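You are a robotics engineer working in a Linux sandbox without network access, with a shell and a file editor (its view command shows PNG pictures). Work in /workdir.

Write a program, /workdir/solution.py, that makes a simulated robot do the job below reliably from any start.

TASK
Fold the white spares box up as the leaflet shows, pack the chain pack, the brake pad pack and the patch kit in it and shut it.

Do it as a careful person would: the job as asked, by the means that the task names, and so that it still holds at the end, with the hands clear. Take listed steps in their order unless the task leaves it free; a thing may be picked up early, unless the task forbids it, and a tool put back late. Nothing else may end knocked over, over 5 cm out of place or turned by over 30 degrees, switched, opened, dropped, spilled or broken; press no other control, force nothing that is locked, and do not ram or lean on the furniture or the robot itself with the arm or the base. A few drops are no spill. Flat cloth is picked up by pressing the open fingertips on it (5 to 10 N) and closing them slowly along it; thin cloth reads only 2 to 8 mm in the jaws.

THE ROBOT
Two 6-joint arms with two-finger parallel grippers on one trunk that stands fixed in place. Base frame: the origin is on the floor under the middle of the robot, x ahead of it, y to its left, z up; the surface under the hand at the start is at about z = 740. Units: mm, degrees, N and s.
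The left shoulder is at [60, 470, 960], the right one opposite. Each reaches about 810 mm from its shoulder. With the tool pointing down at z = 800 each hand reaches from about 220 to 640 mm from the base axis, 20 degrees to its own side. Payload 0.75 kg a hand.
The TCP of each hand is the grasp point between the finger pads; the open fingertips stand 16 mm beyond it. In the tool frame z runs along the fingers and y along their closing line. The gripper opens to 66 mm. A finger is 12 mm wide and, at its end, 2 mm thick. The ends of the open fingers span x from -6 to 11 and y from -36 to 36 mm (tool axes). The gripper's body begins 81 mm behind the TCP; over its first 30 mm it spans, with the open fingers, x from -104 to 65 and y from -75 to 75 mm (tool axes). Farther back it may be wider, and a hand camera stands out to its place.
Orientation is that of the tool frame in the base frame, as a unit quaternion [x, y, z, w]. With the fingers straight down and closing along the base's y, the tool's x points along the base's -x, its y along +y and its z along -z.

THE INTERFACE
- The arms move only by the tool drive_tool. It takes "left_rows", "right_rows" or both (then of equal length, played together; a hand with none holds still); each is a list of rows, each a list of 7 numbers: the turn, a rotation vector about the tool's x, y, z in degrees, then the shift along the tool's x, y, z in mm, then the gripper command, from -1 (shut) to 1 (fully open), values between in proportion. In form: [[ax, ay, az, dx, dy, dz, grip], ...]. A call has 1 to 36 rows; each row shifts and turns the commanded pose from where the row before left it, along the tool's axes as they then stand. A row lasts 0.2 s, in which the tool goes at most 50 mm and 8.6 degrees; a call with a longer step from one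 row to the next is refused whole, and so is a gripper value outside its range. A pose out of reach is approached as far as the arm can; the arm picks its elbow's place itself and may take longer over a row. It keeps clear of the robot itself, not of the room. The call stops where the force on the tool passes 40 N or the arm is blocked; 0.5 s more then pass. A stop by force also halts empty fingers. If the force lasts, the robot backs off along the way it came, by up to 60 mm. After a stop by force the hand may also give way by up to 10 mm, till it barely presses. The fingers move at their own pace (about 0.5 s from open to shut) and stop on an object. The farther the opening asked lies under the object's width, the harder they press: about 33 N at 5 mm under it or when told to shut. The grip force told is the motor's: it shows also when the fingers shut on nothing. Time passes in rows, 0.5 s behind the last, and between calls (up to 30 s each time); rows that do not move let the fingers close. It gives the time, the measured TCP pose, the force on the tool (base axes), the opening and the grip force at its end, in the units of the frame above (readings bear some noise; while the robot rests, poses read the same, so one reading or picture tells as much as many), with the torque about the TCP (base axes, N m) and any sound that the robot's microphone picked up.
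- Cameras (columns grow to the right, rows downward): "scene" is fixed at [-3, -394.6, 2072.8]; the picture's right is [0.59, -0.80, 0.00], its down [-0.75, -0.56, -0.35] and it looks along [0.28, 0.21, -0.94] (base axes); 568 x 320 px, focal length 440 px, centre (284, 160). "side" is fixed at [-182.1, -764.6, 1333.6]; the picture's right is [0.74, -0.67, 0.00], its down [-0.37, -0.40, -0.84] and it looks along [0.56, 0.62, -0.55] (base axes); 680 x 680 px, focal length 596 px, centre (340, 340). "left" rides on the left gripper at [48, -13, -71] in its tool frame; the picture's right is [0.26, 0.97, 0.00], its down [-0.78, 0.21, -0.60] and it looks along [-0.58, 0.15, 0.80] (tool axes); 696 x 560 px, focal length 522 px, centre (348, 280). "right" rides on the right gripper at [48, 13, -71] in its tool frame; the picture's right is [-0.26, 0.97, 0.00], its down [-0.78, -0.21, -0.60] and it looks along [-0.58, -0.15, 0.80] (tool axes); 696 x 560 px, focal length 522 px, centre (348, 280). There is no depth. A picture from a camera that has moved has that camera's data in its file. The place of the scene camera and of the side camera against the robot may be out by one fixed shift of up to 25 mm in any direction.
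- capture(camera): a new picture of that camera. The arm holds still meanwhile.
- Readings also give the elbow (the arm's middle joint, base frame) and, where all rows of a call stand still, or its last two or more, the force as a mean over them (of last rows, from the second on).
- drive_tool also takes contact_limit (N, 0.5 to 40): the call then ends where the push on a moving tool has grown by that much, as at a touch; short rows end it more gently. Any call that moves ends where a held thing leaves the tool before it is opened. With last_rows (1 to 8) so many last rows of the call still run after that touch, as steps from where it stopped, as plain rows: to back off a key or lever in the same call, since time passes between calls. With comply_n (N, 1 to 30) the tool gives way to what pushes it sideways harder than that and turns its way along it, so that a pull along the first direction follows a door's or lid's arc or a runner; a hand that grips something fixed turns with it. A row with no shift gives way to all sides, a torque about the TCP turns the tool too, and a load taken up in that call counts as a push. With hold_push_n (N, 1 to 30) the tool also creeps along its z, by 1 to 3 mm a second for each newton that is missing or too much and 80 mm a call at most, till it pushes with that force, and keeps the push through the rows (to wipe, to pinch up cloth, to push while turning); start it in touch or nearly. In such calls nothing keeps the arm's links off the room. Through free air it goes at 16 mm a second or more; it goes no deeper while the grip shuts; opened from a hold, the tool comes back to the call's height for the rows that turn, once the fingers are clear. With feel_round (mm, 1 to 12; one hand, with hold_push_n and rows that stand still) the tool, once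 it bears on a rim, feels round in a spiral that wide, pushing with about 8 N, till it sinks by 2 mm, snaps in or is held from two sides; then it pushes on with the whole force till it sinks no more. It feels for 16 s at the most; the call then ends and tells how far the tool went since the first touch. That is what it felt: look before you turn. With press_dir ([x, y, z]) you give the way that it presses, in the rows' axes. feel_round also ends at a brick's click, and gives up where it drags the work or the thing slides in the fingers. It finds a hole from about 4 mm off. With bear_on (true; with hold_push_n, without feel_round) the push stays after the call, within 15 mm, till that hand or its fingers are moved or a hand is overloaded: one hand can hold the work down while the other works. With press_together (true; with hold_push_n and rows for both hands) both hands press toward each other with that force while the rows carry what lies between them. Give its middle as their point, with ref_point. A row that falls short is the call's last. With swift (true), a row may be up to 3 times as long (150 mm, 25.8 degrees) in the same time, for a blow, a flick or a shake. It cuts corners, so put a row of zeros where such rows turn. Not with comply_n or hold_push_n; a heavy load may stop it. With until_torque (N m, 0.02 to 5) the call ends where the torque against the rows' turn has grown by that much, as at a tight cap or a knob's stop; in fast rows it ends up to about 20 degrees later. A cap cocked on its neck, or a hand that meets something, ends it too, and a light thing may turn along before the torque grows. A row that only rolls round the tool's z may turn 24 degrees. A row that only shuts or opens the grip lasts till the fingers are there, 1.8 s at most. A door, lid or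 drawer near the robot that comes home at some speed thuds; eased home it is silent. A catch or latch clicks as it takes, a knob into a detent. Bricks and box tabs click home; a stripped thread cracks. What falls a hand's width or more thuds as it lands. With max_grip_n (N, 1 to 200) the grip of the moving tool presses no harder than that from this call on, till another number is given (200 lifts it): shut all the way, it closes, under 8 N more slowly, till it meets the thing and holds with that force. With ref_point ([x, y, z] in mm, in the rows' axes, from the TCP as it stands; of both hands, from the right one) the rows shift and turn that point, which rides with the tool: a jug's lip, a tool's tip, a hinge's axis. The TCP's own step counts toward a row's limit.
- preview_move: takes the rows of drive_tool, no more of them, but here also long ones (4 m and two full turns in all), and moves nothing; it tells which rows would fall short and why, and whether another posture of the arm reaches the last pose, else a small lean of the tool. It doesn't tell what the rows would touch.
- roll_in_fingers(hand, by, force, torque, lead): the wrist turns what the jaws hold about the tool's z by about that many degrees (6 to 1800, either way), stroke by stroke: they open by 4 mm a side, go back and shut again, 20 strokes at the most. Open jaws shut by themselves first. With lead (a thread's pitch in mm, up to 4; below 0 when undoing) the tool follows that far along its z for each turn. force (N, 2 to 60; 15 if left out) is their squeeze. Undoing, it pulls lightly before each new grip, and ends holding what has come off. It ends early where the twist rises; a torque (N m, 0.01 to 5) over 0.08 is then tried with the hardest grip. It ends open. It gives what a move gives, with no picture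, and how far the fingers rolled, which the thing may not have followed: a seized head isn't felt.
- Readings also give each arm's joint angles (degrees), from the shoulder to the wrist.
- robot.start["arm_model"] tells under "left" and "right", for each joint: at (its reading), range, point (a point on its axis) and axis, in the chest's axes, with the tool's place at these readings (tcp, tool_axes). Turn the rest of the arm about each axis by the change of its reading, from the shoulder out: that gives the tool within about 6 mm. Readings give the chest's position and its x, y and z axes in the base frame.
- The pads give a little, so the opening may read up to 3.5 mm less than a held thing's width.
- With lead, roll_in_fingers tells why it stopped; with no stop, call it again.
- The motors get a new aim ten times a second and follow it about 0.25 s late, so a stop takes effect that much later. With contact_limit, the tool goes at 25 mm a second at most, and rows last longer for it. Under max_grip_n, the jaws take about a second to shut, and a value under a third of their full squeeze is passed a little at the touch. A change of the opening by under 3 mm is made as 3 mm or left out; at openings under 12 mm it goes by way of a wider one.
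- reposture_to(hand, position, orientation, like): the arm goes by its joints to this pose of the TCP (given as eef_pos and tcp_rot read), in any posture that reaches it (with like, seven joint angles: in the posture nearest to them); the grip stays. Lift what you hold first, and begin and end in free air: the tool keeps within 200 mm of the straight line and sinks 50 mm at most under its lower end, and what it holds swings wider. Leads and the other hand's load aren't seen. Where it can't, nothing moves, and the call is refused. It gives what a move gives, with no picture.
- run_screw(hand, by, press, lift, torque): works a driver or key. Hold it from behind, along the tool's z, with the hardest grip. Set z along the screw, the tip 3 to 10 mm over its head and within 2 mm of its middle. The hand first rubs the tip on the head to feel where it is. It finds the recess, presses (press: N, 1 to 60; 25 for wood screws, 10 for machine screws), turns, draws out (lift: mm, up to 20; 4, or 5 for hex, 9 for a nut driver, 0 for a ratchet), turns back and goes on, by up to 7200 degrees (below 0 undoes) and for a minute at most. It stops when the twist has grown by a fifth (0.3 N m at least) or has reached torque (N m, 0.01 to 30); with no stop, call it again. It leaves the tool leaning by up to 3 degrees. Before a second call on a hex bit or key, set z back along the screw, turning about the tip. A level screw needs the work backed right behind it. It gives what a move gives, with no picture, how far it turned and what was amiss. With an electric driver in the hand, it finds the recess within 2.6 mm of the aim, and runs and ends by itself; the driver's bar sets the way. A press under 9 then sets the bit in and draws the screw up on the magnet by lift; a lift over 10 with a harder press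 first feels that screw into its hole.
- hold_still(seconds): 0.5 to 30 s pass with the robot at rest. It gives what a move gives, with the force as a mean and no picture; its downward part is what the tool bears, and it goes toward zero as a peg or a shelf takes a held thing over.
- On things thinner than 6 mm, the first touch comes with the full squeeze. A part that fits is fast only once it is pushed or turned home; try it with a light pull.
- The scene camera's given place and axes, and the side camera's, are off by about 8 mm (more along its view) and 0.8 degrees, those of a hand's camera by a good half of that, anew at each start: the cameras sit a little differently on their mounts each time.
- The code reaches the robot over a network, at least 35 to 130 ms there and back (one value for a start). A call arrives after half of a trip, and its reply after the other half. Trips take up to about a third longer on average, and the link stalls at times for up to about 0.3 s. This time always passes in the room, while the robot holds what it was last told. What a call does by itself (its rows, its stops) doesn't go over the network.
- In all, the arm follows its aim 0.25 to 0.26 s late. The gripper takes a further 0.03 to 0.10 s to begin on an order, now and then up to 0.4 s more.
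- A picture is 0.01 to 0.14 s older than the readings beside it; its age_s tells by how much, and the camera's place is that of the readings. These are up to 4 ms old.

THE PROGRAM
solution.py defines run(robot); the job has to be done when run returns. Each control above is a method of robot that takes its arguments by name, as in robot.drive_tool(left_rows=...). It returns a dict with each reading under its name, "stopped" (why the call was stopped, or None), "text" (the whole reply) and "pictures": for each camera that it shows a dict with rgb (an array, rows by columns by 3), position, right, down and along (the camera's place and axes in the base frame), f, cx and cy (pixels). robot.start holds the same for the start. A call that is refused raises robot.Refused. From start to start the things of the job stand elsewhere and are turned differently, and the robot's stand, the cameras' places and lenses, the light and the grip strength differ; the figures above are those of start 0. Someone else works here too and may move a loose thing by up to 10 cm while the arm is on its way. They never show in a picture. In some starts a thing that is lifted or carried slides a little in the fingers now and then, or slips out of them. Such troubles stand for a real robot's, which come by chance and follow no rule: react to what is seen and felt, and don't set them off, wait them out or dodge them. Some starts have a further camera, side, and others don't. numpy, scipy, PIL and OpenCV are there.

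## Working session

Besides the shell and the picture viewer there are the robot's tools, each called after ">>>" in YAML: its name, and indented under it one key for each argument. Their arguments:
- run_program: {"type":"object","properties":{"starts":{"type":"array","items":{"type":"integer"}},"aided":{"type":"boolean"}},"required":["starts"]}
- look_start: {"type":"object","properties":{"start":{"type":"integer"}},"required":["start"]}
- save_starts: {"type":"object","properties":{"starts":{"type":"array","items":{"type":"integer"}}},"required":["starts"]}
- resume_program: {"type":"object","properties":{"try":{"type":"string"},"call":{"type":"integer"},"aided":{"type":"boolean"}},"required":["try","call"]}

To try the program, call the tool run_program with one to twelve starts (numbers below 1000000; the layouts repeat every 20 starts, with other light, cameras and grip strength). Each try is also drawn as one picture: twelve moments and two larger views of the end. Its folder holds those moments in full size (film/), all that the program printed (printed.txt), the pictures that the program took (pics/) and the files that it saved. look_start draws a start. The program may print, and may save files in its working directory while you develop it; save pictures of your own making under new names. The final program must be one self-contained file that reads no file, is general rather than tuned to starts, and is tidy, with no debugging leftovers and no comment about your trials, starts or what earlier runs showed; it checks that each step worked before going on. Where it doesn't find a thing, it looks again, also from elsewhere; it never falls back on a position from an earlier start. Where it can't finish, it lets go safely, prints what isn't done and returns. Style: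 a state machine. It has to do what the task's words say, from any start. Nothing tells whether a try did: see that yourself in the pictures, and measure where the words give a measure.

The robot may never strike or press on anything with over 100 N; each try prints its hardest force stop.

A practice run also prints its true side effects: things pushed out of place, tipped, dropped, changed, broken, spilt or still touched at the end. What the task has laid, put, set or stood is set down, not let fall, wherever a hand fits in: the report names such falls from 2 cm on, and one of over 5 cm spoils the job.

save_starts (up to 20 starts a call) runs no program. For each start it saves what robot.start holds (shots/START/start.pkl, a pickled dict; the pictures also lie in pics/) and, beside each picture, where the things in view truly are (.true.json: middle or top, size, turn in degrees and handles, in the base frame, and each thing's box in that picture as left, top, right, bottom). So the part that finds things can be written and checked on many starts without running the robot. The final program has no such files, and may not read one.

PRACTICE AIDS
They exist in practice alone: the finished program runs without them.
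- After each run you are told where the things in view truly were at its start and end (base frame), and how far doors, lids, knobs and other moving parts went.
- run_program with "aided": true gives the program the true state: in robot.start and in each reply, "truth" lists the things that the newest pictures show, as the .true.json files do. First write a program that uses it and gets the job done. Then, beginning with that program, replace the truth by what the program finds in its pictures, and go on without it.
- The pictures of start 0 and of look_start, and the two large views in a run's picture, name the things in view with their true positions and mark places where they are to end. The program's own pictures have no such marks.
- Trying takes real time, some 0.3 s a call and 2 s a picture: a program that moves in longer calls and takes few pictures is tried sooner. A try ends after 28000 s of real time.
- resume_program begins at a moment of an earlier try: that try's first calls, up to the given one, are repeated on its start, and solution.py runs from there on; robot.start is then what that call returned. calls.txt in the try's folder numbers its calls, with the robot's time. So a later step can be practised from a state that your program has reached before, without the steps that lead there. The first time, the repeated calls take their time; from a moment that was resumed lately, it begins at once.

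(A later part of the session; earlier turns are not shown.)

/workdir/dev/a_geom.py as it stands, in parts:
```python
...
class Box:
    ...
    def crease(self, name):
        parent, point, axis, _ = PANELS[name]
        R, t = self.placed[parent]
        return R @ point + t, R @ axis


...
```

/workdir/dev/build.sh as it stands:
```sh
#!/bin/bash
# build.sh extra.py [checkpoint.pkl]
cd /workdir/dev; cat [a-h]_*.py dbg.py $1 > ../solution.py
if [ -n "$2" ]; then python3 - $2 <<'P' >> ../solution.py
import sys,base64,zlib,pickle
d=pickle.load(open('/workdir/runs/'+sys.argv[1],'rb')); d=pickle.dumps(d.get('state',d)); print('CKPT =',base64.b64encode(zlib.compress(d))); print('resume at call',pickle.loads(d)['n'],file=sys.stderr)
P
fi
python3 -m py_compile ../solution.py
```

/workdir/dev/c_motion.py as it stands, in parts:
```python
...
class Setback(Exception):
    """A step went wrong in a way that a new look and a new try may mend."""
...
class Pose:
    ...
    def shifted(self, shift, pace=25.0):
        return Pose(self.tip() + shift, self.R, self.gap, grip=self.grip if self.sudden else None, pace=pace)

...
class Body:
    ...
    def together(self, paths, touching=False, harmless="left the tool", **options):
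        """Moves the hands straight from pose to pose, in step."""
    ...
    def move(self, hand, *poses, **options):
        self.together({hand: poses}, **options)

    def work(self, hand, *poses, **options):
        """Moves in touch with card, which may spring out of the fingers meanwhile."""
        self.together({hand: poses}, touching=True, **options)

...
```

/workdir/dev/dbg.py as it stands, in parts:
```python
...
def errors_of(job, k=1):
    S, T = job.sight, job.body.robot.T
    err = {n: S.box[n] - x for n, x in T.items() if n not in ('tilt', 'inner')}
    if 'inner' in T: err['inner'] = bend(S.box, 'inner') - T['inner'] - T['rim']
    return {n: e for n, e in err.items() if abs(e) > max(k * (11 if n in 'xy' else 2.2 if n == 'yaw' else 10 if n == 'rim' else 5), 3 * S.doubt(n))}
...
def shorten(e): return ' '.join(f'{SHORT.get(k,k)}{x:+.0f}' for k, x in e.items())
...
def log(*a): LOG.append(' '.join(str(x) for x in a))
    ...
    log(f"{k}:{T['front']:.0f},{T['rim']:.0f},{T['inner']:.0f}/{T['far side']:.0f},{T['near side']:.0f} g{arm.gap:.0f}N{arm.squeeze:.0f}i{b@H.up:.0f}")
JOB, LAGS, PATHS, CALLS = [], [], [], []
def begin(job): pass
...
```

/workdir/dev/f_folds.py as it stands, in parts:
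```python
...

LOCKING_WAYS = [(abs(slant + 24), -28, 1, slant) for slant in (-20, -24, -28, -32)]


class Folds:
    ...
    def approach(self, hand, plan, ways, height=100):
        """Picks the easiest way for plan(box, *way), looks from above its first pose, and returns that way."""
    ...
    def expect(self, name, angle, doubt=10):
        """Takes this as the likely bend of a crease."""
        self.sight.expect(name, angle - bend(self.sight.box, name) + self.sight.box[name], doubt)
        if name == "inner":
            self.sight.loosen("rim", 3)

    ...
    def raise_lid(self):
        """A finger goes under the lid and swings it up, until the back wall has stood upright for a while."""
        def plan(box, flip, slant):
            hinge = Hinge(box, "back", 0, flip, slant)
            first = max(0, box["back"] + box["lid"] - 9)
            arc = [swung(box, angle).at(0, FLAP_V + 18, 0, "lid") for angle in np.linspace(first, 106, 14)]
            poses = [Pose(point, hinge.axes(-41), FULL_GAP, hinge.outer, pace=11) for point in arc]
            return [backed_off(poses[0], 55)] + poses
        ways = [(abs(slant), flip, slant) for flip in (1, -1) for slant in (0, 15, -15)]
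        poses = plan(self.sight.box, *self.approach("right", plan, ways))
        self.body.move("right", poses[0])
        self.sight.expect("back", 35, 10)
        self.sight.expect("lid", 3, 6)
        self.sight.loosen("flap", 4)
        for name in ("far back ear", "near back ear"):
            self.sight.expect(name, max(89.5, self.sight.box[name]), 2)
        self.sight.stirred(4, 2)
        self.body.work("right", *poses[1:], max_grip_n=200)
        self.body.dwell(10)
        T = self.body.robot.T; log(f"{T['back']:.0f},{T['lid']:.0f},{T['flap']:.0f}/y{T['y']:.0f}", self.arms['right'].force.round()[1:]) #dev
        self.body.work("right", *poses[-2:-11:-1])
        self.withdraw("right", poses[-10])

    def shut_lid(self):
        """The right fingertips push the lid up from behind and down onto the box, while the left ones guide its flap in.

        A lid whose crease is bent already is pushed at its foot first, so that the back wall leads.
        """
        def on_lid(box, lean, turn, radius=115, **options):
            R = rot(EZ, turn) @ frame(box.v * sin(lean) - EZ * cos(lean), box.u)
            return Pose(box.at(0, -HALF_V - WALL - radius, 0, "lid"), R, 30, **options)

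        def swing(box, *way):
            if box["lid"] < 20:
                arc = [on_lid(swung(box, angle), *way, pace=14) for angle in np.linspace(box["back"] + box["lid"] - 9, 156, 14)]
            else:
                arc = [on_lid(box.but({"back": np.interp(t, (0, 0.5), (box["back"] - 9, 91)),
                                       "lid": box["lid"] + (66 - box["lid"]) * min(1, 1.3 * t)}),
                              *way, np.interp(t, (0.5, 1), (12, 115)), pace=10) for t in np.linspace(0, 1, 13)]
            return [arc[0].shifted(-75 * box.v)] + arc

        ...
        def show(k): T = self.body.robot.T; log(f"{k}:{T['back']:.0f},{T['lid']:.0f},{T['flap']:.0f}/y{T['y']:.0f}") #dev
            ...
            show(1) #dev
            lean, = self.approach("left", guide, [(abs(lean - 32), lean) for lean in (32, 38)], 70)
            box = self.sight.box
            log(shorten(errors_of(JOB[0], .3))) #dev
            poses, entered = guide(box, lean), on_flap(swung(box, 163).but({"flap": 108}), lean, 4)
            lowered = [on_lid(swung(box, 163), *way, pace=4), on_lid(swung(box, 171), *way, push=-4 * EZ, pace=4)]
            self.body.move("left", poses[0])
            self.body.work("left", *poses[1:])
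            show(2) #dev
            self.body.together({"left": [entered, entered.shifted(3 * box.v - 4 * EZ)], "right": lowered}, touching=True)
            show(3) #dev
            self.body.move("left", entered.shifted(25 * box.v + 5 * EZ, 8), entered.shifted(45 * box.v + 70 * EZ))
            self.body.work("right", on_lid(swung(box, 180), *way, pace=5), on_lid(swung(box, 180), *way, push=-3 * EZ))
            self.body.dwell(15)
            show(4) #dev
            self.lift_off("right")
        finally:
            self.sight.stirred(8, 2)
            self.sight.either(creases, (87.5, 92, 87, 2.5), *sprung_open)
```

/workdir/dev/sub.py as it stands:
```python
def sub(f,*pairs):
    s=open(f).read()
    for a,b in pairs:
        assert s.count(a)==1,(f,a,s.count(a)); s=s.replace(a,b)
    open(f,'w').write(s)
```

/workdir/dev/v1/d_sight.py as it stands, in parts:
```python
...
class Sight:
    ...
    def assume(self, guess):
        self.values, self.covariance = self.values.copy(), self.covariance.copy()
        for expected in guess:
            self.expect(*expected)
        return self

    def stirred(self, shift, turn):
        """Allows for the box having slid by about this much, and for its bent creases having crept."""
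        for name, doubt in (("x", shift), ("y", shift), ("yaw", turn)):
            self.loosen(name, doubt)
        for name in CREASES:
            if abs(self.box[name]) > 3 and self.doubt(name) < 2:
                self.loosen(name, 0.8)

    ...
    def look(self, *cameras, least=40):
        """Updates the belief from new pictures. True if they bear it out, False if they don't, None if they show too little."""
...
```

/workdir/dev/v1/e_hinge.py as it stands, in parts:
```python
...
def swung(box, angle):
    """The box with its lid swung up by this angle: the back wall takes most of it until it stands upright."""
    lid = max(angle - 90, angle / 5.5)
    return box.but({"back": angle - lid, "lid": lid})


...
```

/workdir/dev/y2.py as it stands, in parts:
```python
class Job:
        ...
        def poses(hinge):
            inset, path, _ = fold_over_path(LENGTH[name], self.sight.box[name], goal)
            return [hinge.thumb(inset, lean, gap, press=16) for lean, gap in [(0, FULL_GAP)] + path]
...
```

```bash
cd /workdir; grep -h "shut_" runs/*/log.txt | cut -c1-200 | tail -40; sed -n 60,135p dev/a_geom.py
```

```text
531 shut_  > y=-115 back=88 FS=90 lid=93 flap=87 | 1:91,67,76/y-123 y+7 2:86,73,114/y-123 3:87,85,115/y-123 4:89,93,87/y-115 merits 243 117 120 118 274 <535lr lid-6 flap-13 >
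694 shut_  > back=86 lid=94 flap=86 | 1:90,66,75/y-124  2:86,72,110/y-124 3:86,86,116/y-125 4:86,94,86/y-125 merits 305 185 190 182 220
569 shut_  > back=88 lid=92 flap=88 | 1:91,66,80/y-126 x+7 flap-3 2:88,69,118/y-126 3:88,86,120/y-126 4:90,92,88/y-121 merits 293 197 190 174 241
603 shut_  > NBE=90 back=88 lid=95 flap=85 || 1:91,67,73/y-121  2:86,73,110/y-121 3:86,89,90/y-125 4:86,95,85/y-125 merits 226 138 136 126 252 <607lr flap-18 >
547 shut_  > inner=90 rim=90 back=87 lid=93 flap=87 | 1:90,65,76/y-117 x-7 flap-2 2:86,71,110/y-117 3:86,84,113/y-119 4:87,93,87/y-117 merits 338 213 208 203 294
569 shut_  > NS=90 back=87 lid=94 flap=86 | 1:90,66,75/y-124  2:86,72,114/y-124 3:87,88,91/y-126 4:87,94,86/y-126 merits 312 142 142 149 239
562 shut_  > back=88 NBE=90 lid=93 flap=87 || 1:90,66,79/y-119 NBE+6 2:88,70,118/y-119 3:87,85,116/y-119 4:89,93,87/y-117 merits 297 192 191 163 315 <569lr NBE+9 flap-15 >
606 shut_  > back=87 lid=94 flap=86 | 1:90,67,74/y-126  2:86,73,114/y-126 3:87,88,95/y-129 4:87,94,86/y-129 merits 304 147 155 153 218
587 shut_  > back=89 lid=87 flap=91 | 1:90,61,80/y-119  2:90,61,119/y-119 3:87,83,104/y-119 4:89,89,91/y-119 merits 298 195 218 213 330 <591lr back+13 lid-10 flap-9 >
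605 shut_  > y=-113 NBE=89 FBE=90 |||||| 1:86,68,81/y-110 y-5 back+5 lid-4 2:85,69,120/y-110 3:87,84,115/y-113 4:88,93,87/y-113 merits 336 195 210 207 329 merits 408 408 <612lr lid+6 > merits 418 419 
549 shut_  > back=88 lid=94 flap=86 | 1:90,65,76/y-121 flap-2 2:90,66,119/y-121 3:87,85,114/y-123 4:89,93,87/y-121 merits 288 169 160 158 193
748 shut_  > y=-128 back=88 lid=93 flap=86 | 1:90,67,76/y-123  2:86,73,113/y-123 3:87,89,90/y-128 4:89,93,87/y-128 merits 279 160 147 141 215
559 shut_  > y=-119 back=88 lid=95 flap=85 | 1:91,64,69/y-113 y-7 2:85,71,112/y-113 3:87,88,91/y-119 4:88,95,85/y-119 merits 280 201 202 158 239
568 shut_  > back=86 lid=95 flap=85 | 1:90,67,71/y-122 rim-7 2:86,73,111/y-122 3:86,89,90/y-126 4:86,95,85/y-126 merits 293 188 194 194 384 <572lr flap-31 >
586 shut_  > y=-154 yaw=-1 FBE=90 | 1:87,90,89/y-105 HEAL lid <579l y-17 flap-35 > y-17 rim-8 flap-35 NS-2 2:87,90,89/y-154 3:87,90,89/y-155 4:87,92,88/y-154 merits 257 184 182 193 194
662 shut_  > y=-133 back=86 lid=95 flap=85 | 1:90,67,66/y-127  2:86,73,112/y-127 3:86,89,90/y-133 4:86,95,85/y-133 merits 262 185 176 171 352 <666lr lid-5 flap-31 >
676 shut_  > x=349 y=-118 FBE=90 NBE=90 lid=91 flap=89 || 1:88,91,89/y-118 <673l NOFIT > !! the box is not where it was merits 371 216 205 213 373 <680lr flap-43 > merits 400 383
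549 shut_  > back=88 rim=86 inner=93 lid=95 flap=85 | 1:90,65,71/y-122  2:86,72,114/y-122 3:87,85,116/y-125 4:88,95,85/y-122 merits 321 202 210 202 285
551 shut_  > back=85 lid=94 flap=86 | 1:90,66,71/y-122  2:85,72,113/y-122 3:85,85,112/y-125 4:85,93,87/y-124 merits 323 206 207 198 296
507 shut_  > y=-125 back=88 lid=95 flap=85 rim=85 | 1:91,68,70/y-120  2:86,74,110/y-120 3:88,90,89/y-125 4:88,95,85/y-125 merits 317 178 178 178 257
575 shut_  > back=87 lid=94 flap=86 | 1:90,67,74/y-119  2:86,73,113/y-119 3:87,89,90/y-124 4:87,94,86/y-124 merits 318 214 215 215 357 <579lr flap-31 >
593 shut_  > y=-108 NBE=90 | 1:87,89,90/y-108 HEAL lid y-14 lid-23 flap-35 2:87,89,90/y-108 3:88,92,88/y-108 4:88,95,85/y-108 merits 328 198 197 143 354 <597lr lid-6 flap-23 >
502 shut_  > back=87 lid=94 flap=86 | 1:90,67,74/y-123  2:86,73,113/y-123 3:87,86,118/y-125 4:87,94,86/y-125 merits 332 169 164 173 274
573 shut_  > yaw=-1 back=88 lid=93 flap=87 | 1:90,62,72/y-122  2:90,63,124/y-122 3:87,84,110/y-123 4:88,92,88/y-123 merits 334 213 217 203 302
520 shut_  > y=-131 back=88 NS=90 NBE=91 lid=93 flap=86 || 1:90,68,76/y-127 y+8 2:86,74,115/y-127 3:86,89,90/y-131 4:86,93,87/y-131 merits 287 162 182 182 300 <524lr flap-30 > merits 402 384
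589 shut_  > back=88 FBE=90 lid=93 flap=87 || 1:90,68,77/y-120  2:86,73,112/y-120 3:87,86,116/y-122 4:88,93,87/y-121 merits 359 205 215 217 370 <593lr flap-15 > merits 416 390
536 shut_  > back=85 lid=95 flap=85 | 1:90,65,72/y-122 front-4 2:85,72,114/y-122 3:85,87,91/y-127 4:85,94,85/y-127 merits 247 174 170 156 197
568 shut_  > y=-127 back=86 lid=95 flap=85 | 1:90,68,71/y-122 merits 71 -26 rim-7 2:86,74,110/y-122 3:86,89,90/y-127 4:86,95,85/y-127 merits 291 177 184 175 253
601 shut_  > back=86 lid=94 flap=86 | 1:90,67,72/y-122 NW-5 2:86,73,111/y-122 3:86,89,90/y-126 4:86,94,86/y-126 merits 265 187 192 190 301 <605lr flap-34 >
557 shut_  > back=88 NS=90 lid=95 flap=85 NBE=90 || 1:90,66,72/y-130 y+8 2:86,73,111/y-130 3:87,88,90/y-133 4:87,95,85/y-133 merits 275 141 134 133 310 <561lr lid-5 flap-16 >
573 shut_  > back=88 lid=95 flap=85 | 1:90,66,73/y-120  2:86,72,112/y-120 3:87,87,91/y-123 4:88,94,86/y-123 merits 241 154 144 140 283 <577lr back+13 lid-15 >
527 shut_  > y=-130 back=85 lid=94 flap=86 | 1:90,64,71/y-125  2:85,71,113/y-125 3:85,86,92/y-130 4:85,93,87/y-130 merits 242 169 169 112 271 <531lr back+14 lid-13 flap-8 >
540 shut_  > back=88 lid=95 flap=85 | 1:91,68,73/y-119  2:86,74,108/y-119 3:88,90,89/y-122 4:88,95,85/y-122 merits 265 162 168 163 241
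546 shut_  > y=-121 back=86 lid=95 flap=85 | 1:90,68,72/y-117 x-9 2:86,74,111/y-117 3:86,89,90/y-121 4:86,95,85/y-121 merits 310 182 182 190 245
583 shut_  > back=85 lid=94 flap=86 | 1:90,66,72/y-121  2:85,72,110/y-121 3:85,84,112/y-122 4:85,94,86/y-120 merits 327 225 220 222 265
504 shut_  > back=88 lid=94 flap=86 | 1:90,66,73/y-114  2:86,72,111/y-114 3:87,87,98/y-116 4:88,94,86/y-116 merits 318 184 190 192 242
666 shut_  > back=86 rim=86 inner=93 lid=95 flap=85 | 1:90,69,67/y-119  2:86,74,108/y-119 3:86,87,121/y-122 4:86,95,85/y-122 merits 318 204 202 199 248
561 shut_  > back=88 FBE=90 lid=94 flap=86 NBE=90 |||| 1:90,64,73/y-114 flap-3 2:85,71,108/y-114 3:87,86,93/y-116 4:88,93,87/y-116 merits 261 175 172 174 255 merits 378 375 <568lr flap-17 > merits 402
586 shut_  > back=86 lid=95 flap=85 | 1:90,66,70/y-123  2:86,72,112/y-123 3:86,88,90/y-128 4:86,95,85/y-128 merits 290 183 188 179 230
602 shut_  > back=86 lid=94 flap=86 | 1:91,67,72/y-120  2:86,73,112/y-120 3:86,90,90/y-125 4:86,94,86/y-125 merits 302 190 197 202 321 <606lr back+5 lid-5 flap-16 >
    """The tool's axes for fingers that point along z and close along y."""
    z = unit(z)
    y = unit(np.asarray(y, float) - z * np.dot(y, z))
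    return np.column_stack([np.cross(y, z), y, z])


DOWN = frame(-EZ, EY)


# ---------------------------------------------------------------- the arms

HANDS = ("left", "right")
MIRROR = {"left": -1, "right": 1}
SHOULDER = {"left": vec(60, 470, 960), "right": vec(60, -470, 960)}
UPPER_ARM, FOREARM, HAND = vec(59.55, 0, 300), 300.0, 199.75
FLANGE_TO_TOOL = np.array([[0, 0, 1], [0, 1, 0], [-1, 0, 0]], float)
JOINT_MIN, JOINT_MAX = vec(-175, -104, 2, -175, -105, -175), vec(175, 70, 178, 175, 126, 175)
TIP = vec(2.5, 0, 16.6)
FULL_GAP = 66.0


def chain(hand, q):
    """The tool's pose, and a point and the axis of each joint."""
    s = MIRROR[hand]
    waist = rot(EZ, s * q[0])
    upper = waist @ rot(EY, q[1])
    fore = upper @ rot(EY, q[2] - 90)
    rolled = fore @ rot(EX, s * q[3])
    bent = rolled @ rot(EY, q[4])
    elbow = SHOULDER[hand] + upper @ UPPER_ARM
    wrist = elbow + fore[:, 0] * FOREARM
    points = np.array([SHOULDER[hand], SHOULDER[hand], elbow, wrist, wrist, wrist])
    axes = np.array([s * EZ, waist[:, 1], waist[:, 1], s * fore[:, 0], rolled[:, 1], s * bent[:, 0]])
    return wrist + bent[:, 0] * HAND, bent @ rot(EX, s * q[5]) @ FLANGE_TO_TOOL, points, axes


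def joints_for(hand, p, R, near=None):
    """The joint angles for a tool pose, with the wrist turned like `near` if given; None out of reach."""
    s = MIRROR[hand]
    flange = R @ FLANGE_TO_TOOL.T
    d = p - flange[:, 0] * HAND - SHOULDER[hand]
    out, reach, upper = np.hypot(d[0], d[1]), np.linalg.norm(d), np.linalg.norm(UPPER_ARM)
    c = (upper ** 2 + reach ** 2 - FOREARM ** 2) / (2 * upper * reach)
    if abs(c) > 1:
        return None
    rise = np.arctan2(d[2], out) + np.arccos(c)
    waist = np.degrees(np.arctan2(d[1], d[0]))
    shoulder = np.degrees(np.arctan2(UPPER_ARM[2], UPPER_ARM[0]) - rise)
    pitch = -np.degrees(np.arctan2(d[2] - upper * np.sin(rise), out - upper * np.cos(rise)))
    M = (rot(EZ, waist) @ rot(EY, pitch)).T @ flange
    roll, bend, spin = np.degrees([np.arctan2(M[1, 0], -M[2, 0]), np.arccos(np.clip(M[0, 0], -1, 1)),
                                   np.arctan2(M[0, 1], M[0, 2])])
    arm = (s * waist, shoulder, pitch + 90 - shoulder)
    postures = (vec(*arm, s * roll, bend, s * spin), vec(*arm, wrap(s * roll + 180), -bend, wrap(s * spin + 180)))
    q = postures[0] if near is None else min(postures, key=lambda c: abs(wrap(c[3] - near[3])))
    return q if (q >= JOINT_MIN).all() and (q <= JOINT_MAX).all() else None


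def jacobian(hand, q):
    """The TCP's shift (mm) and the tool's turn (degrees) for a degree of each joint."""
    p, _, points, axes = chain(hand, q)
    return np.vstack([np.radians(np.cross(axes, p - points)).T, axes.T])


def cuboid(xs, ys, zs):
    return np.array([(x, y, z) for x in xs for y in ys for z in zs], float)


def gripper_parts(hand, gap):
    """Convex parts of a gripper as corner points in its tool frame."""
    tip = cuboid((-2.3, 7.4), (0, 1.6), (16.6,))
    waist = cuboid((-20, 18), (4.7, 22.5), (-32,))
    heel = cuboid((-25, 28), (6, 28), (-42, -73))
    parts = [(np.vstack(ends) + (0, gap / 2, 0)) * (1, side, 1)
             for side in (-1, 1) for ends in ((tip, waist), (waist, heel))]
    return parts + [cuboid((-26, 22), (-76, 76), (-80, -101)),
```

```bash
cd /workdir; sed -n 140,242p dev/a_geom.py; cat dev/e_hinge.py | sed -n 1,102p; cat dev/sub.py; cat dev/t1.py | head -30
```

```text
def arm_parts(hand, q):
    """Convex parts of an arm behind its gripper, in the base frame."""
    _, _, points, _ = chain(hand, q)
    ball = np.vstack([np.eye(3), -np.eye(3), cuboid(*[(-0.6, 0.6)] * 3)])
    foot = SHOULDER[hand] - 120 * EZ
    links = ((foot, points[1], 95), (points[1], points[2], 75), (points[2], points[3], 52))
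    return [np.vstack([a + radius * ball, b + radius * ball]) for a, b, radius in links]


# ---------------------------------------------------------------- the box
# Box frame: origin under the middle of the base, u across, v toward the rolled front wall, w up.

CARD = 3.0
HALF_U, HALF_V, WALL, RIM = 96.5, 81.5, 53.3, 6.6
EAR_V, FLAP_V = 78.2, -288.0


def symmetric(half):
    return half + [(-u, v) for u, v in reversed(half)]


def make_panels():
    """name: (parent, a point on its crease, the crease's axis, outline in the flat blank)."""
    panels = {
        "base": (None, (0, 0), EX, symmetric([(96.5, -81.5), (96.5, 81.5)])),
        "front": ("base", (0, 81.5), EX, symmetric([(97.8, 81.5), (97.8, 134.8)])),
        "rim": ("front", (0, 134.8), EX, symmetric([(94.3, 134.8), (94.3, 141.4)])),
        "inner": ("rim", (0, 141.4), EX, symmetric([(94.2, 141.4), (91.4, 193.5), (71, 193.5), (68, 196.4),
                                                    (38, 196.4), (35, 193.5)])),
        "back": ("base", (0, -81.5), -EX, symmetric([(96.5, -134.5), (96.5, -81.5)])),
        "lid": ("back", (0, -134.5), -EX, symmetric([(92.5, -288), (92.5, -134.5)])),
        "flap": ("lid", (0, -288), -EX, symmetric([(76, -334), (88.2, -288)]))}
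    wing = [(92.5, -282.3), (137.7, -264.8), (137.7, -191), (125.5, -168), (114.4, -153), (101.4, -143), (92.5, -140)]
    side = [(96.5, -78.2), (150, -78.2), (150, 78.2), (96.5, 78.2)]
    ear = [(99, 78.2), (148.3, 78.2), (148.3, 118.8), (138.2, 139), (99, 139)]
    for name, s in (("far", 1), ("near", -1)):
        def mirrored(outline, t=1):
            return [(s * u, t * v) for u, v in outline][::s * t]
        panels[name + " side"] = ("base", (s * 96.5, 0), -s * EY, mirrored(side))
        panels[name + " front ear"] = (name + " side", (s * 124, 78.2), EX, mirrored(ear))
        panels[name + " back ear"] = (name + " side", (s * 124, -78.2), -EX, mirrored(ear, -1))
        panels[name + " wing"] = ("lid", (s * 92.5, -211), -s * EY, mirrored(wing))
    return {name: (parent, vec(*point, CARD / 2), axis, np.array(outline, float))
            for name, (parent, point, axis, outline) in panels.items()}


PANELS = make_panels()
CREASES = [name for name in PANELS if name != "base"]
SLOTS = [np.array([(s * 53.3 + du, v) for du, v in ((-18.2, 73.3), (-18.2, 77.6), (18.2, 77.6), (18.2, 73.3))])
         for s in (-1, 1)]


class Box:
    """The box's pose and the angle of each crease."""
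    POSE = ["x", "y", "z", "roll", "pitch", "yaw"]

    def __init__(self, **values):
        self.values = {**dict.fromkeys(self.POSE + CREASES, 0.0), "z": BENCH, **values}
        v = self.values
        self.origin = vec(v["x"], v["y"], v["z"])
        self.R = from_rotvec((v["roll"], v["pitch"], 0)) @ rot(EZ, v["yaw"])
        self.u, self.v = self.R[:, 0], self.R[:, 1]
        self.placed = {"base": (self.R, self.origin)}
        for name in CREASES:
            parent, point, axis, _ = PANELS[name]
            R, t = self.placed[parent]
            turn = rot(axis, v[name])
            self.placed[name] = (R @ turn, R @ (point - turn @ point) + t)

    def __getitem__(self, name):
        return self.values[name]

    def but(self, changes):
        return Box(**{**self.values, **changes})

    def at(self, u, v, w=0.0, panel="base"):
        """Where a point of the flat blank is now."""
        R, t = self.placed[panel]
        return R @ vec(u, v, w) + t

    def crease(self, name):
        parent, point, axis, _ = PANELS[name]
        R, t = self.placed[parent]
        return R @ point + t, R @ axis


def creases_of(name):
    """The two creases of the front wall's rim lie so close together that they are worked as one."""
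    return ("rim", "inner") if name == "inner" else (name,)


def ears_of(side):
    return [name for name in CREASES if PANELS[name][0] == side]


def bend(box, name):
    return sum(box[crease] for crease in creases_of(name))


def middle_of(box, panel):
    outline = PANELS[panel][3]
    return box.at(*(outline.min(0) + outline.max(0)) / 2, CARD, panel)


# ---------------------------------------------------------------- working a crease

LENGTH = {"far side": 53.5, "near side": 53.5, "far wing": 45.2, "near wing": 45.2, "flap": 46.0, "inner": 55.4,
          "front": 61.0}
GRASP_AT = {"far side": (0, 30, -30), "near side": (0, 30, -30), "far wing": (17,), "near wing": (-17,),
            "flap": (0, 30, -30), "inner": (0,), "front": (0,)}
SET_SHARE = 0.6                 # of the angle at which a crease is held for some seconds, this much stays
LEVEL = -2.8                    # the lean at which one open fingertip stands on card and the other on the bench


def sprung_back(name, peak):
    return max(0.0, 0.577 * (peak - 14.8 * len(creases_of(name))))


class Hinge:
    """The plane across a crease: `out` along the unfolded panel, `up` from its parent, `along` the crease."""

    def __init__(self, box, name, along=0.0, flip=1, slant=0.0):
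        first = creases_of(name)[0]
        point, self.axis = box.crease(first)
        self.up = box.placed[PANELS[first][0]][0][:, 2]
        self.out = np.cross(self.up, self.axis)
        self.origin = point + self.axis * along + self.out * (RIM / 2 if name == "inner" else 0)
        self.outer, self.inner, self.slant = flip, -flip, slant

    def at(self, out, up):
        return self.origin + self.out * out + self.up * up

    def polar(self, radius, angle):
        return self.at(radius * cos(angle), radius * sin(angle))

    def axes(self, lean):
        """Fingers that close across the crease, the hand leaning toward the parent by this angle."""
        across = self.out * cos(lean) + self.up * sin(lean)
        return rot(across, self.slant) @ frame(self.out * sin(lean) - self.up * cos(lean), self.outer * across)

    def lean_of(self, pose):
        return np.degrees(np.arctan2(pose.R[:, 2] @ self.out, -pose.R[:, 2] @ self.up))

    def thumb(self, inset, lean, gap, height=0.0, press=0.0, pull=0.0, **options):
        """The inner fingertip on the parent panel, this far from the crease."""
        return Pose(self.at(-inset, CARD / 2 + height), self.axes(lean), gap, self.inner,
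                    -self.up * press - self.out * pull, **options)


def astride(hinge, height, lean, gap, **options):
    """The outer fingertip on an upright wall's outside, this high over its crease."""
    return Pose(hinge.at(CARD / 2, height), hinge.axes(lean), gap, hinge.outer, **options)


def gap_on_edge(length, inset, angle, lean):
    """The opening at which the outer finger keeps the hold that it took on the edge of a panel at this angle."""
    depth = length * sin(angle)
    across = depth + inset * sin(lean)
    return inset * cos(lean) + np.sqrt(max(0.0, length ** 2 - across ** 2)) - 0.1 * depth


def fold_over_path(length, angle, goal):
    """The thumb's inset, and the leans and openings that take the outer fingertip round the crease toward the goal."""
    inset = min(length + 5, FULL_GAP - 5.5 - length * (cos(angle) - 0.1 * sin(angle)))
    first, last = FULL_GAP - inset, np.clip(0.55 * inset, 17, 26)
    path, peak = [], angle
    for turn in np.linspace(0, goal, 17)[1:]:
        radius = first + (last - first) * min(1, turn / 90)
        tip = vec(inset + radius * cos(turn) + CARD / 2 * sin(turn), radius * sin(turn) - CARD / 2 * (1 + cos(turn)))
        lean, gap = np.degrees(np.arctan2(tip[1], tip[0])), min(FULL_GAP, np.linalg.norm(tip))
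        edge = vec(inset + length * cos(turn), length * sin(turn))
        if lean > 48 or gap < 14 or edge @ (cos(lean) - 0.1 * sin(lean), sin(lean) + 0.1 * cos(lean)) < 2:
            break
        path.append((lean, gap))
        peak = turn
    return inset, path, peak


def swung(box, angle):
    """The box with its lid swung up by this angle: the back wall takes most of it until it stands upright."""
    lid = max(angle - 90, angle / 5.5)
    return box.but({"back": angle - lid, "lid": lid})


def pinch(box, panel, spot, toward, flip, gap=0.0, sink=0.0, **options):
    """A finger on each face of a panel, their tips at a spot of the flat blank and pointing `toward` in its plane."""
    R = box.placed[panel][0]
    return Pose(box.at(*spot, CARD / 2, panel) - sink * EZ, frame(R @ vec(*toward, 0), flip * R[:, 2]), gap, **options)


def in_the_way(box, pose):
    """How many points of the box's edges lie within the gripper's body."""
    points = (place(box, EDGE_PANEL, EDGE_FLAT) - pose.tcp) @ pose.R
    return ((points > (-110, -80, -230)) & (points < (70, 80, -55))).all(1).sum()


def backed_off(pose, distance, pace=25.0):
    return pose.shifted(-distance * pose.R[:, 2], pace)


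def leaning(hand, tip, tilt, spin=0.0):
    """Fingers that point down and, by this tilt, away from the hand's shoulder."""
    away = unit((tip - SHOULDER[hand]) * (1, 1, 0))
    return frame(away * sin(tilt) - EZ * cos(tilt), np.cross(EZ, away)) @ rot(EZ, spin)
def sub(f,*pairs):
    s=open(f).read()
    for a,b in pairs:
        assert s.count(a)==1,(f,a,s.count(a)); s=s.replace(a,b)
    open(f,'w').write(s)
def fresh(job, state, **T):
    """Starts from a resumed moment with the hands free: belief set by hand, then looks."""
    S = job.sight
    for h in HANDS: job.body.anchor(h); S.learn_mount(h)
    for k, x in T.items(): S.expect(k, x, 3 if k in 'xy' else 1 if k == 'yaw' else 1.5)
    job.body.robot.T = {**T, **job.body.robot.T}
    S.look('right'); S.look('left')
    job.lookout.stand_by('right'); S.look('right'); job.lookout.stand_by('left'); S.look('left')
    for u, v, spin in ((20, 60, 90), (20, -120, -80), (-40, 0, 0)):
        tip = S.box.at(u, v, 170)
        if job.lookout.go("right", [Pose(tip, rot(EZ, spin) @ DOWN, FULL_GAP), Pose(tip, leaning("right", tip, 25), FULL_GAP)]): S.look("right")
    job.state, job.unsure = state, True
STOP = 'lid'
def begin(job):
    fresh(job, 'wings', x=391, y=-143, yaw=-22, front=89.5, rim=81, inner=98, **{'far side': 90, 'near side': 89.5, 'far front ear': 89.6, 'near front ear': 89.6, 'far back ear': 92.7, 'near back ear': 92.7, 'far wing': 60})
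    over = job.folds.over_crease
    def high(name, plan):
        h, a = over(name, plan)
        if 'fold_' in ACT[0]: h.origin = h.origin + 4 * EZ
        return h, a
    job.folds.over_crease = high
```

```bash
cd /workdir/dev; mkdir -p v3; cp [a-h]_*.py v3/; python3 - <<'EOF'
from sub import sub
sub('f_folds.py',
('''LOCKING_WAYS = [(abs(slant + 24), -28, 1, slant) for slant in (-20, -24, -28, -32)]
''','''LOCKING_WAYS = [(abs(slant + 24), -28, 1, slant) for slant in (-20, -24, -28, -32)]
AJAR = 155                      # the lid's swing at which the edge of its flap passes over the front wall
'''),
('''    def shut_lid(self):
        """The right fingertips push the lid up from behind and down onto the box, while the left ones guide its flap in.

        A lid whose crease is bent already is pushed at its foot first, so that the back wall leads.
''','''    def keep_ajar(self):
        """Turns the right fingertips about the lid's crease until the left camera sees the lid stand ajar."""
        for _ in range(2):
            box, aim = self.sight.box, self.arms["right"].aim
            miss = AJAR - box["back"] - box["lid"]
            T = self.body.robot.T; log(f"m{miss:.1f}({AJAR - T['back'] - T['lid']:.1f})") #dev
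            if abs(miss) < 1.5:
                return
            point, axis = box.crease("lid")
            self.body.work("right", aim.shifted((rot(axis, miss) - np.eye(3)) @ (aim.tip() - point), 4))
            self.sight.expect("lid", box["lid"] + miss, 1.5)
            self.sight.look("left", least=10)

    def shut_lid(self):
        """The right fingertips push the lid up from behind and down onto the box, while the left ones guide its flap in.

        A lid whose crease is bent already is pushed at its foot first, so that the back wall leads; the box may slide then.
'''),
('''                arc = [on_lid(swung(box, angle), *way, pace=14) for angle in np.linspace(box["back"] + box["lid"] - 9, 156, 14)]
''','''                arc = [on_lid(swung(box, angle), *way, pace=14) for angle in np.linspace(box["back"] + box["lid"] - 9, AJAR, 14)]
'''),
('''                                       "lid": box["lid"] + (66 - box["lid"]) * min(1, 1.3 * t)}),
''','''                                       "lid": box["lid"] + (AJAR - 90 - box["lid"]) * min(1, 1.3 * t)}),
'''),
('''        self.body.move("right", poses[0])
        self.sight.stirred(3, 1.5)
        try:
            self.body.work("right", *poses[1:], max_grip_n=200)
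            self.sight.assume([("back", 89.5, 1.5), ("lid", 66, 2.5)])
            show(1) #dev
            lean, = self.approach("left", guide, [(abs(lean - 32), lean) for lean in (32, 38)], 70)
            box = self.sight.box
''','''        slide = 6 if self.sight.box["lid"] < 20 else 22
        self.body.move("right", poses[0])
        self.sight.stirred(slide, slide / 4)
        try:
            self.body.work("right", *poses[1:], max_grip_n=200)
            self.sight.assume([("back", 89.5, 1.5), ("lid", AJAR - 90, 1.5 + slide / 6)])
            show(1) #dev
            self.sight.look("left")
            log(shorten(errors_of(JOB[0], .3)), ';') #dev
            lean, = self.approach("left", guide, [(abs(lean - 32), lean) for lean in (32, 38)], 70)
            self.keep_ajar()
            box = self.sight.box
'''),
('''            show(2) #dev
            self.body.together({"left": [entered''','''            show(2) #dev
            if TRIP and TRIP.pop(): raise Setback('TRIP') #dev
            self.body.together({"left": [entered'''))
EOF
sed -i 's/^JOB, LAGS, PATHS, CALLS = \[\], \[\], \[\], \[\]/JOB, LAGS, PATHS, CALLS, TRIP = [], [], [], [], []/' dbg.py; grep -n TRIP dbg.py
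cat > t5.py <<'EOF'
STOP = 'done'
TRIP.append(1)
EOF
./build.sh t5.py
```

```text
132:JOB, LAGS, PATHS, CALLS, TRIP = [], [], [], [], []
```

>>> run_program:
  starts: [248,251,252,253,254,255,256,257,258,259]
  aided: true

```text
start 248: the program ran to its end; ended at 1491 s after 617 calls; force stops 0; side effects: none; picture: runs/134_start248/film.png
truly, at the start (base frame, mm): white spares box middle [397.0, -220.0, 741.0], turned 176.0 degrees; chain pack middle [465.0, 96.0, 759.0], turned -95.0 degrees; white spares box inside top [397.0, -221.0, 743.0], turned 176.0 degrees; brake pad pack middle [377.0, 106.0, 758.0], turned -98.0 degrees; patch kit middle [293.0, 116.0, 758.0], turned -102.0 degrees; white spares box right front ear middle [281.0, -105.0, 741.0], turned to -0.0 degrees (shut 90.0, open 0.0); spares board middle [377.0, 106.0, 744.0], turned -96.0 degrees; white spares box front wall middle [404.0, -112.0, 741.0], turned to -0.0 degrees (shut 90.0, open 0.0); white spares box wall top middle [406.0, -82.0, 741.0], turned to -0.0 degrees (shut 90.0, open 0.0); white spares box inner wall middle [408.0, -52.0, 741.0], turned to -0.0 degrees (shut 90.0, open 0.0); white spares box right side middle [274.0, -212.0, 741.0], turned to 0.0 degrees (shut 90.0, open 0.0); white spares box left front ear middle [527.0, -120.0, 741.0], turned to -0.0 degrees (shut 90.0, open 0.0); white spares box right back ear middle [268.0, -319.0, 741.0], turned to 0.0 degrees (shut 90.0, open 0.0); white spares box back wall middle [390.0, -328.0, 741.0], turned to -0.0 degrees (shut 90.0, open 0.0); white spares box left side middle [520.0, -227.0, 741.0], turned to 0.0 degrees (shut 90.0, open 0.0); white spares box left back ear middle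 [513.0, -335.0, 741.0], turned to 0.0 degrees (shut 90.0, open 0.0)
truly, at the end (base frame, mm): white spares box middle [359.0, -87.0, 741.0], turned 172.0 degrees; chain pack middle [417.0, -99.0, 753.0], turned -98.0 degrees; white spares box inside top [359.0, -89.0, 743.0], turned 172.0 degrees; brake pad pack middle [311.0, -76.0, 752.0], turned -96.0 degrees; patch kit middle [364.0, -83.0, 752.0], turned -97.0 degrees; white spares box back wall middle [348.0, -169.0, 768.0], turned to 87.8 degrees (shut 90.0, open 0.0); white spares box right back ear middle [282.0, -156.0, 768.0], turned to 89.7 degrees (shut 90.0, open 0.0); white spares box left back ear middle [415.0, -174.0, 768.0], turned to 89.5 degrees (shut 90.0, open 0.0); spares board middle [377.0, 106.0, 744.0], turned -96.0 degrees; white spares box lid middle [358.0, -94.0, 791.0], turned to 94.7 degrees (shut 90.0, open 0.0); white spares box wall top middle [370.0, -9.0, 795.0], turned to 86.4 degrees (shut 90.0, open 0.0); white spares box right front ear middle [303.0, 0.0, 768.0], turned to 89.6 degrees (shut 90.0, open 0.0); white spares box right lid wing middle [269.0, -79.0, 771.0], turned to 93.7 degrees (shut 90.0, open 0.0); white spares box left lid wing middle [449.0, -104.0, 771.0], turned to 92.7 degrees (shut 90.0, open 0.0); white spares box right side middle [263.0, -74.0, 768.0], turned to 89.7 degrees (shut 90.0, open 0.0); white spares box front wall middle [370.0, -6.0, 768.0], turned to 89.5 degrees (shut 90.0, open 0.0)
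truly, parts that move: white spares box right front ear turns from 90 (shut) to 0 (open) degrees: -0 at the start, -18.9 to 150.2 on the way, 89.6 at the end; white spares box front wall turns from 90 (shut) to 0 (open) degrees: -0 at the start, -1.9 to 90.5 on the way, 89.5 at the end; white spares box wall top turns from 90 (shut) to 0 (open) degrees: -0 at the start, -0.1 to 138.3 on the way, 86.4 at the end; white spares box inner wall turns from 90 (shut) to 0 (open) degrees: -0 at the start, -0 to 101.5 on the way, 92.8 at the end; white spares box right side turns from 90 (shut) to 0 (open) degrees: 0 at the start, 0 to 144.6 on the way, 89.7 at the end; white spares box left front ear turns from 90 (shut) to 0 (open) degrees: -0 at the start, -31.2 to 150.5 on the way, 89.6 at the end; white spares box right back ear turns from 90 (shut) to 0 (open) degrees: 0 at the start, -19.2 to 157.5 on the way, 89.7 at the end; white spares box back wall turns from 90 (shut) to 0 (open) degrees: -0 at the start, -1.1 to 90.5 on the way, 87.8 at the end
The box is folded, packed and shut.

start 251: the program ran to its end; ended at 1558 s after 645 calls; force stops 0; side effects: none; picture: runs/134_start251/film.png
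truly, at the start (base frame, mm): white spares box middle [398.0, -257.0, 741.0], turned -180.0 degrees; chain pack middle [472.0, 95.0, 759.0], turned -88.0 degrees; white spares box inside top [398.0, -259.0, 743.0], turned -180.0 degrees; brake pad pack middle [384.0, 95.0, 758.0], turned -92.0 degrees; patch kit middle [299.0, 95.0, 758.0], turned -95.0 degrees; white spares box front wall middle [398.0, -149.0, 741.0], turned to -0.0 degrees (shut 90.0, open 0.0); white spares box right side middle [275.0, -258.0, 741.0], turned to 0.0 degrees (shut 90.0, open 0.0); white spares box wall top middle [397.0, -119.0, 741.0], turned to -0.0 degrees (shut 90.0, open 0.0); white spares box right front ear middle [275.0, -151.0, 741.0], turned to -0.0 degrees (shut 90.0, open 0.0); white spares box inner wall middle [397.0, -90.0, 741.0], turned to -0.0 degrees (shut 90.0, open 0.0); white spares box back wall middle [399.0, -366.0, 741.0], turned to -0.0 degrees (shut 90.0, open 0.0); white spares box left side middle [521.0, -257.0, 741.0], turned to 0.0 degrees (shut 90.0, open 0.0); white spares box right back ear middle [276.0, -366.0, 741.0], turned to 0.0 degrees (shut 90.0, open 0.0); white spares box left front ear middle [521.0, -149.0, 741.0], turned to -0.0 degrees (shut 90.0, open 0.0); spares board middle [384.0, 95.0, 744.0], turned -90.0 degrees; white spares box left back ear middle [522.0, -364.0, 741.0], turned to 0.0 degrees (shut 90.0, open 0.0)
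truly, at the end (base frame, mm): white spares box middle [348.0, -92.0, 741.0], turned 176.0 degrees; chain pack middle [398.0, -98.0, 753.0], turned -95.0 degrees; white spares box inside top [348.0, -94.0, 743.0], turned 176.0 degrees; brake pad pack middle [291.0, -81.0, 752.0], turned -93.0 degrees; patch kit middle [345.0, -88.0, 752.0], turned -94.0 degrees; white spares box back wall middle [343.0, -174.0, 768.0], turned to 87.8 degrees (shut 90.0, open 0.0); white spares box right back ear middle [276.0, -166.0, 768.0], turned to 89.7 degrees (shut 90.0, open 0.0); white spares box left back ear middle [410.0, -174.0, 768.0], turned to 89.5 degrees (shut 90.0, open 0.0); white spares box lid middle [347.0, -99.0, 791.0], turned to 94.7 degrees (shut 90.0, open 0.0); spares board middle [384.0, 95.0, 744.0], turned -90.0 degrees; white spares box wall top middle [352.0, -14.0, 795.0], turned to 88.8 degrees (shut 90.0, open 0.0); white spares box right lid wing middle [256.0, -91.0, 771.0], turned to 92.3 degrees (shut 90.0, open 0.0); white spares box right side middle [251.0, -86.0, 768.0], turned to 89.7 degrees (shut 90.0, open 0.0); white spares box right front ear middle [285.0, -10.0, 768.0], turned to 89.6 degrees (shut 90.0, open 0.0); white spares box left lid wing middle [438.0, -102.0, 771.0], turned to 92.0 degrees (shut 90.0, open 0.0); white spares box front wall middle [353.0, -10.0, 768.0], turned to 89.5 degrees (shut 90.0, open 0.0)
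truly, parts that move: white spares box front wall turns from 90 (shut) to 0 (open) degrees: -0 at the start, -2.3 to 90.5 on the way, 89.5 at the end; white spares box right side turns from 90 (shut) to 0 (open) degrees: 0 at the start, 0 to 144.9 on the way, 89.7 at the end; white spares box wall top turns from 90 (shut) to 0 (open) degrees: -0 at the start, -0.1 to 136 on the way, 88.8 at the end; white spares box right front ear turns from 90 (shut) to 0 (open) degrees: -0 at the start, -19.7 to 150.4 on the way, 89.6 at the end; white spares box inner wall turns from 90 (shut) to 0 (open) degrees: -0 at the start, -0 to 106 on the way, 90.4 at the end; white spares box back wall turns from 90 (shut) to 0 (open) degrees: -0 at the start, -0.5 to 90.6 on the way, 87.8 at the end; white spares box left side turns from 90 (shut) to 0 (open) degrees: 0 at the start, 0 to 149.1 on the way, 89.8 at the end; white spares box right back ear turns from 90 (shut) to 0 (open) degrees: 0 at the start, -20 to 157.7 on the way, 89.7 at the end
The box is folded, packed and shut.

start 252: the program ran to its end; ended at 1369 s after 595 calls; force stops 0; side effects: none; picture: runs/134_start252/film.png
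truly, at the start (base frame, mm): white spares box middle [422.0, -221.0, 741.0], turned 177.0 degrees; chain pack middle [494.0, 67.0, 759.0], turned -102.0 degrees; white spares box inside top [422.0, -222.0, 743.0], turned 177.0 degrees; brake pad pack middle [408.0, 87.0, 758.0], turned -105.0 degrees; patch kit middle [326.0, 106.0, 758.0], turned -109.0 degrees; spares board middle [408.0, 87.0, 744.0], turned -103.0 degrees; white spares box front wall middle [428.0, -113.0, 741.0], turned to -0.0 degrees (shut 90.0, open 0.0); white spares box right front ear middle [305.0, -106.0, 741.0], turned to -0.0 degrees (shut 90.0, open 0.0); white spares box wall top middle [429.0, -83.0, 741.0], turned to -0.0 degrees (shut 90.0, open 0.0); white spares box right side middle [299.0, -214.0, 741.0], turned to 0.0 degrees (shut 90.0, open 0.0); white spares box inner wall middle [431.0, -53.0, 741.0], turned to -0.0 degrees (shut 90.0, open 0.0); white spares box back wall middle [416.0, -329.0, 741.0], turned to -0.0 degrees (shut 90.0, open 0.0); white spares box left front ear middle [551.0, -120.0, 741.0], turned to -0.0 degrees (shut 90.0, open 0.0); white spares box left side middle [545.0, -227.0, 741.0], turned to 0.0 degrees (shut 90.0, open 0.0); white spares box right back ear middle [293.0, -321.0, 741.0], turned to 0.0 degrees (shut 90.0, open 0.0); white spares box left back ear middle [539.0, -335.0, 741.0], turned to 0.0 degrees (shut 90.0, open 0.0)
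truly, at the end (base frame, mm): white spares box middle [346.0, -124.0, 741.0], turned 178.0 degrees; chain pack middle [403.0, -131.0, 753.0], turned -95.0 degrees; white spares box inside top [346.0, -126.0, 743.0], turned 178.0 degrees; brake pad pack middle [289.0, -113.0, 752.0], turned -89.0 degrees; patch kit middle [345.0, -114.0, 752.0], turned -93.0 degrees; white spares box lid flap middle [342.0, -221.0, 940.0], turned to 75.9 degrees (shut 90.0, open 0.0); white spares box lid middle [341.0, -242.0, 858.0], turned to 39.9 degrees (shut 90.0, open 0.0); white spares box right lid wing middle [251.0, -218.0, 862.0], turned to 92.7 degrees (shut 90.0, open 0.0); white spares box left lid wing middle [433.0, -225.0, 862.0], turned to 93.1 degrees (shut 90.0, open 0.0); white spares box back wall middle [342.0, -223.0, 762.0], turned to 49.2 degrees (shut 90.0, open 0.0); white spares box right back ear middle [276.0, -199.0, 768.0], turned to 91.5 degrees (shut 90.0, open 0.0); white spares box left back ear middle [410.0, -204.0, 768.0], turned to 91.7 degrees (shut 90.0, open 0.0); spares board middle [408.0, 87.0, 744.0], turned -103.0 degrees; white spares box wall top middle [349.0, -46.0, 795.0], turned to 85.7 degrees (shut 90.0, open 0.0); white spares box right side middle [249.0, -120.0, 768.0], turned to 89.7 degrees (shut 90.0, open 0.0); white spares box right front ear middle [282.0, -43.0, 768.0], turned to 89.6 degrees (shut 90.0, open 0.0)
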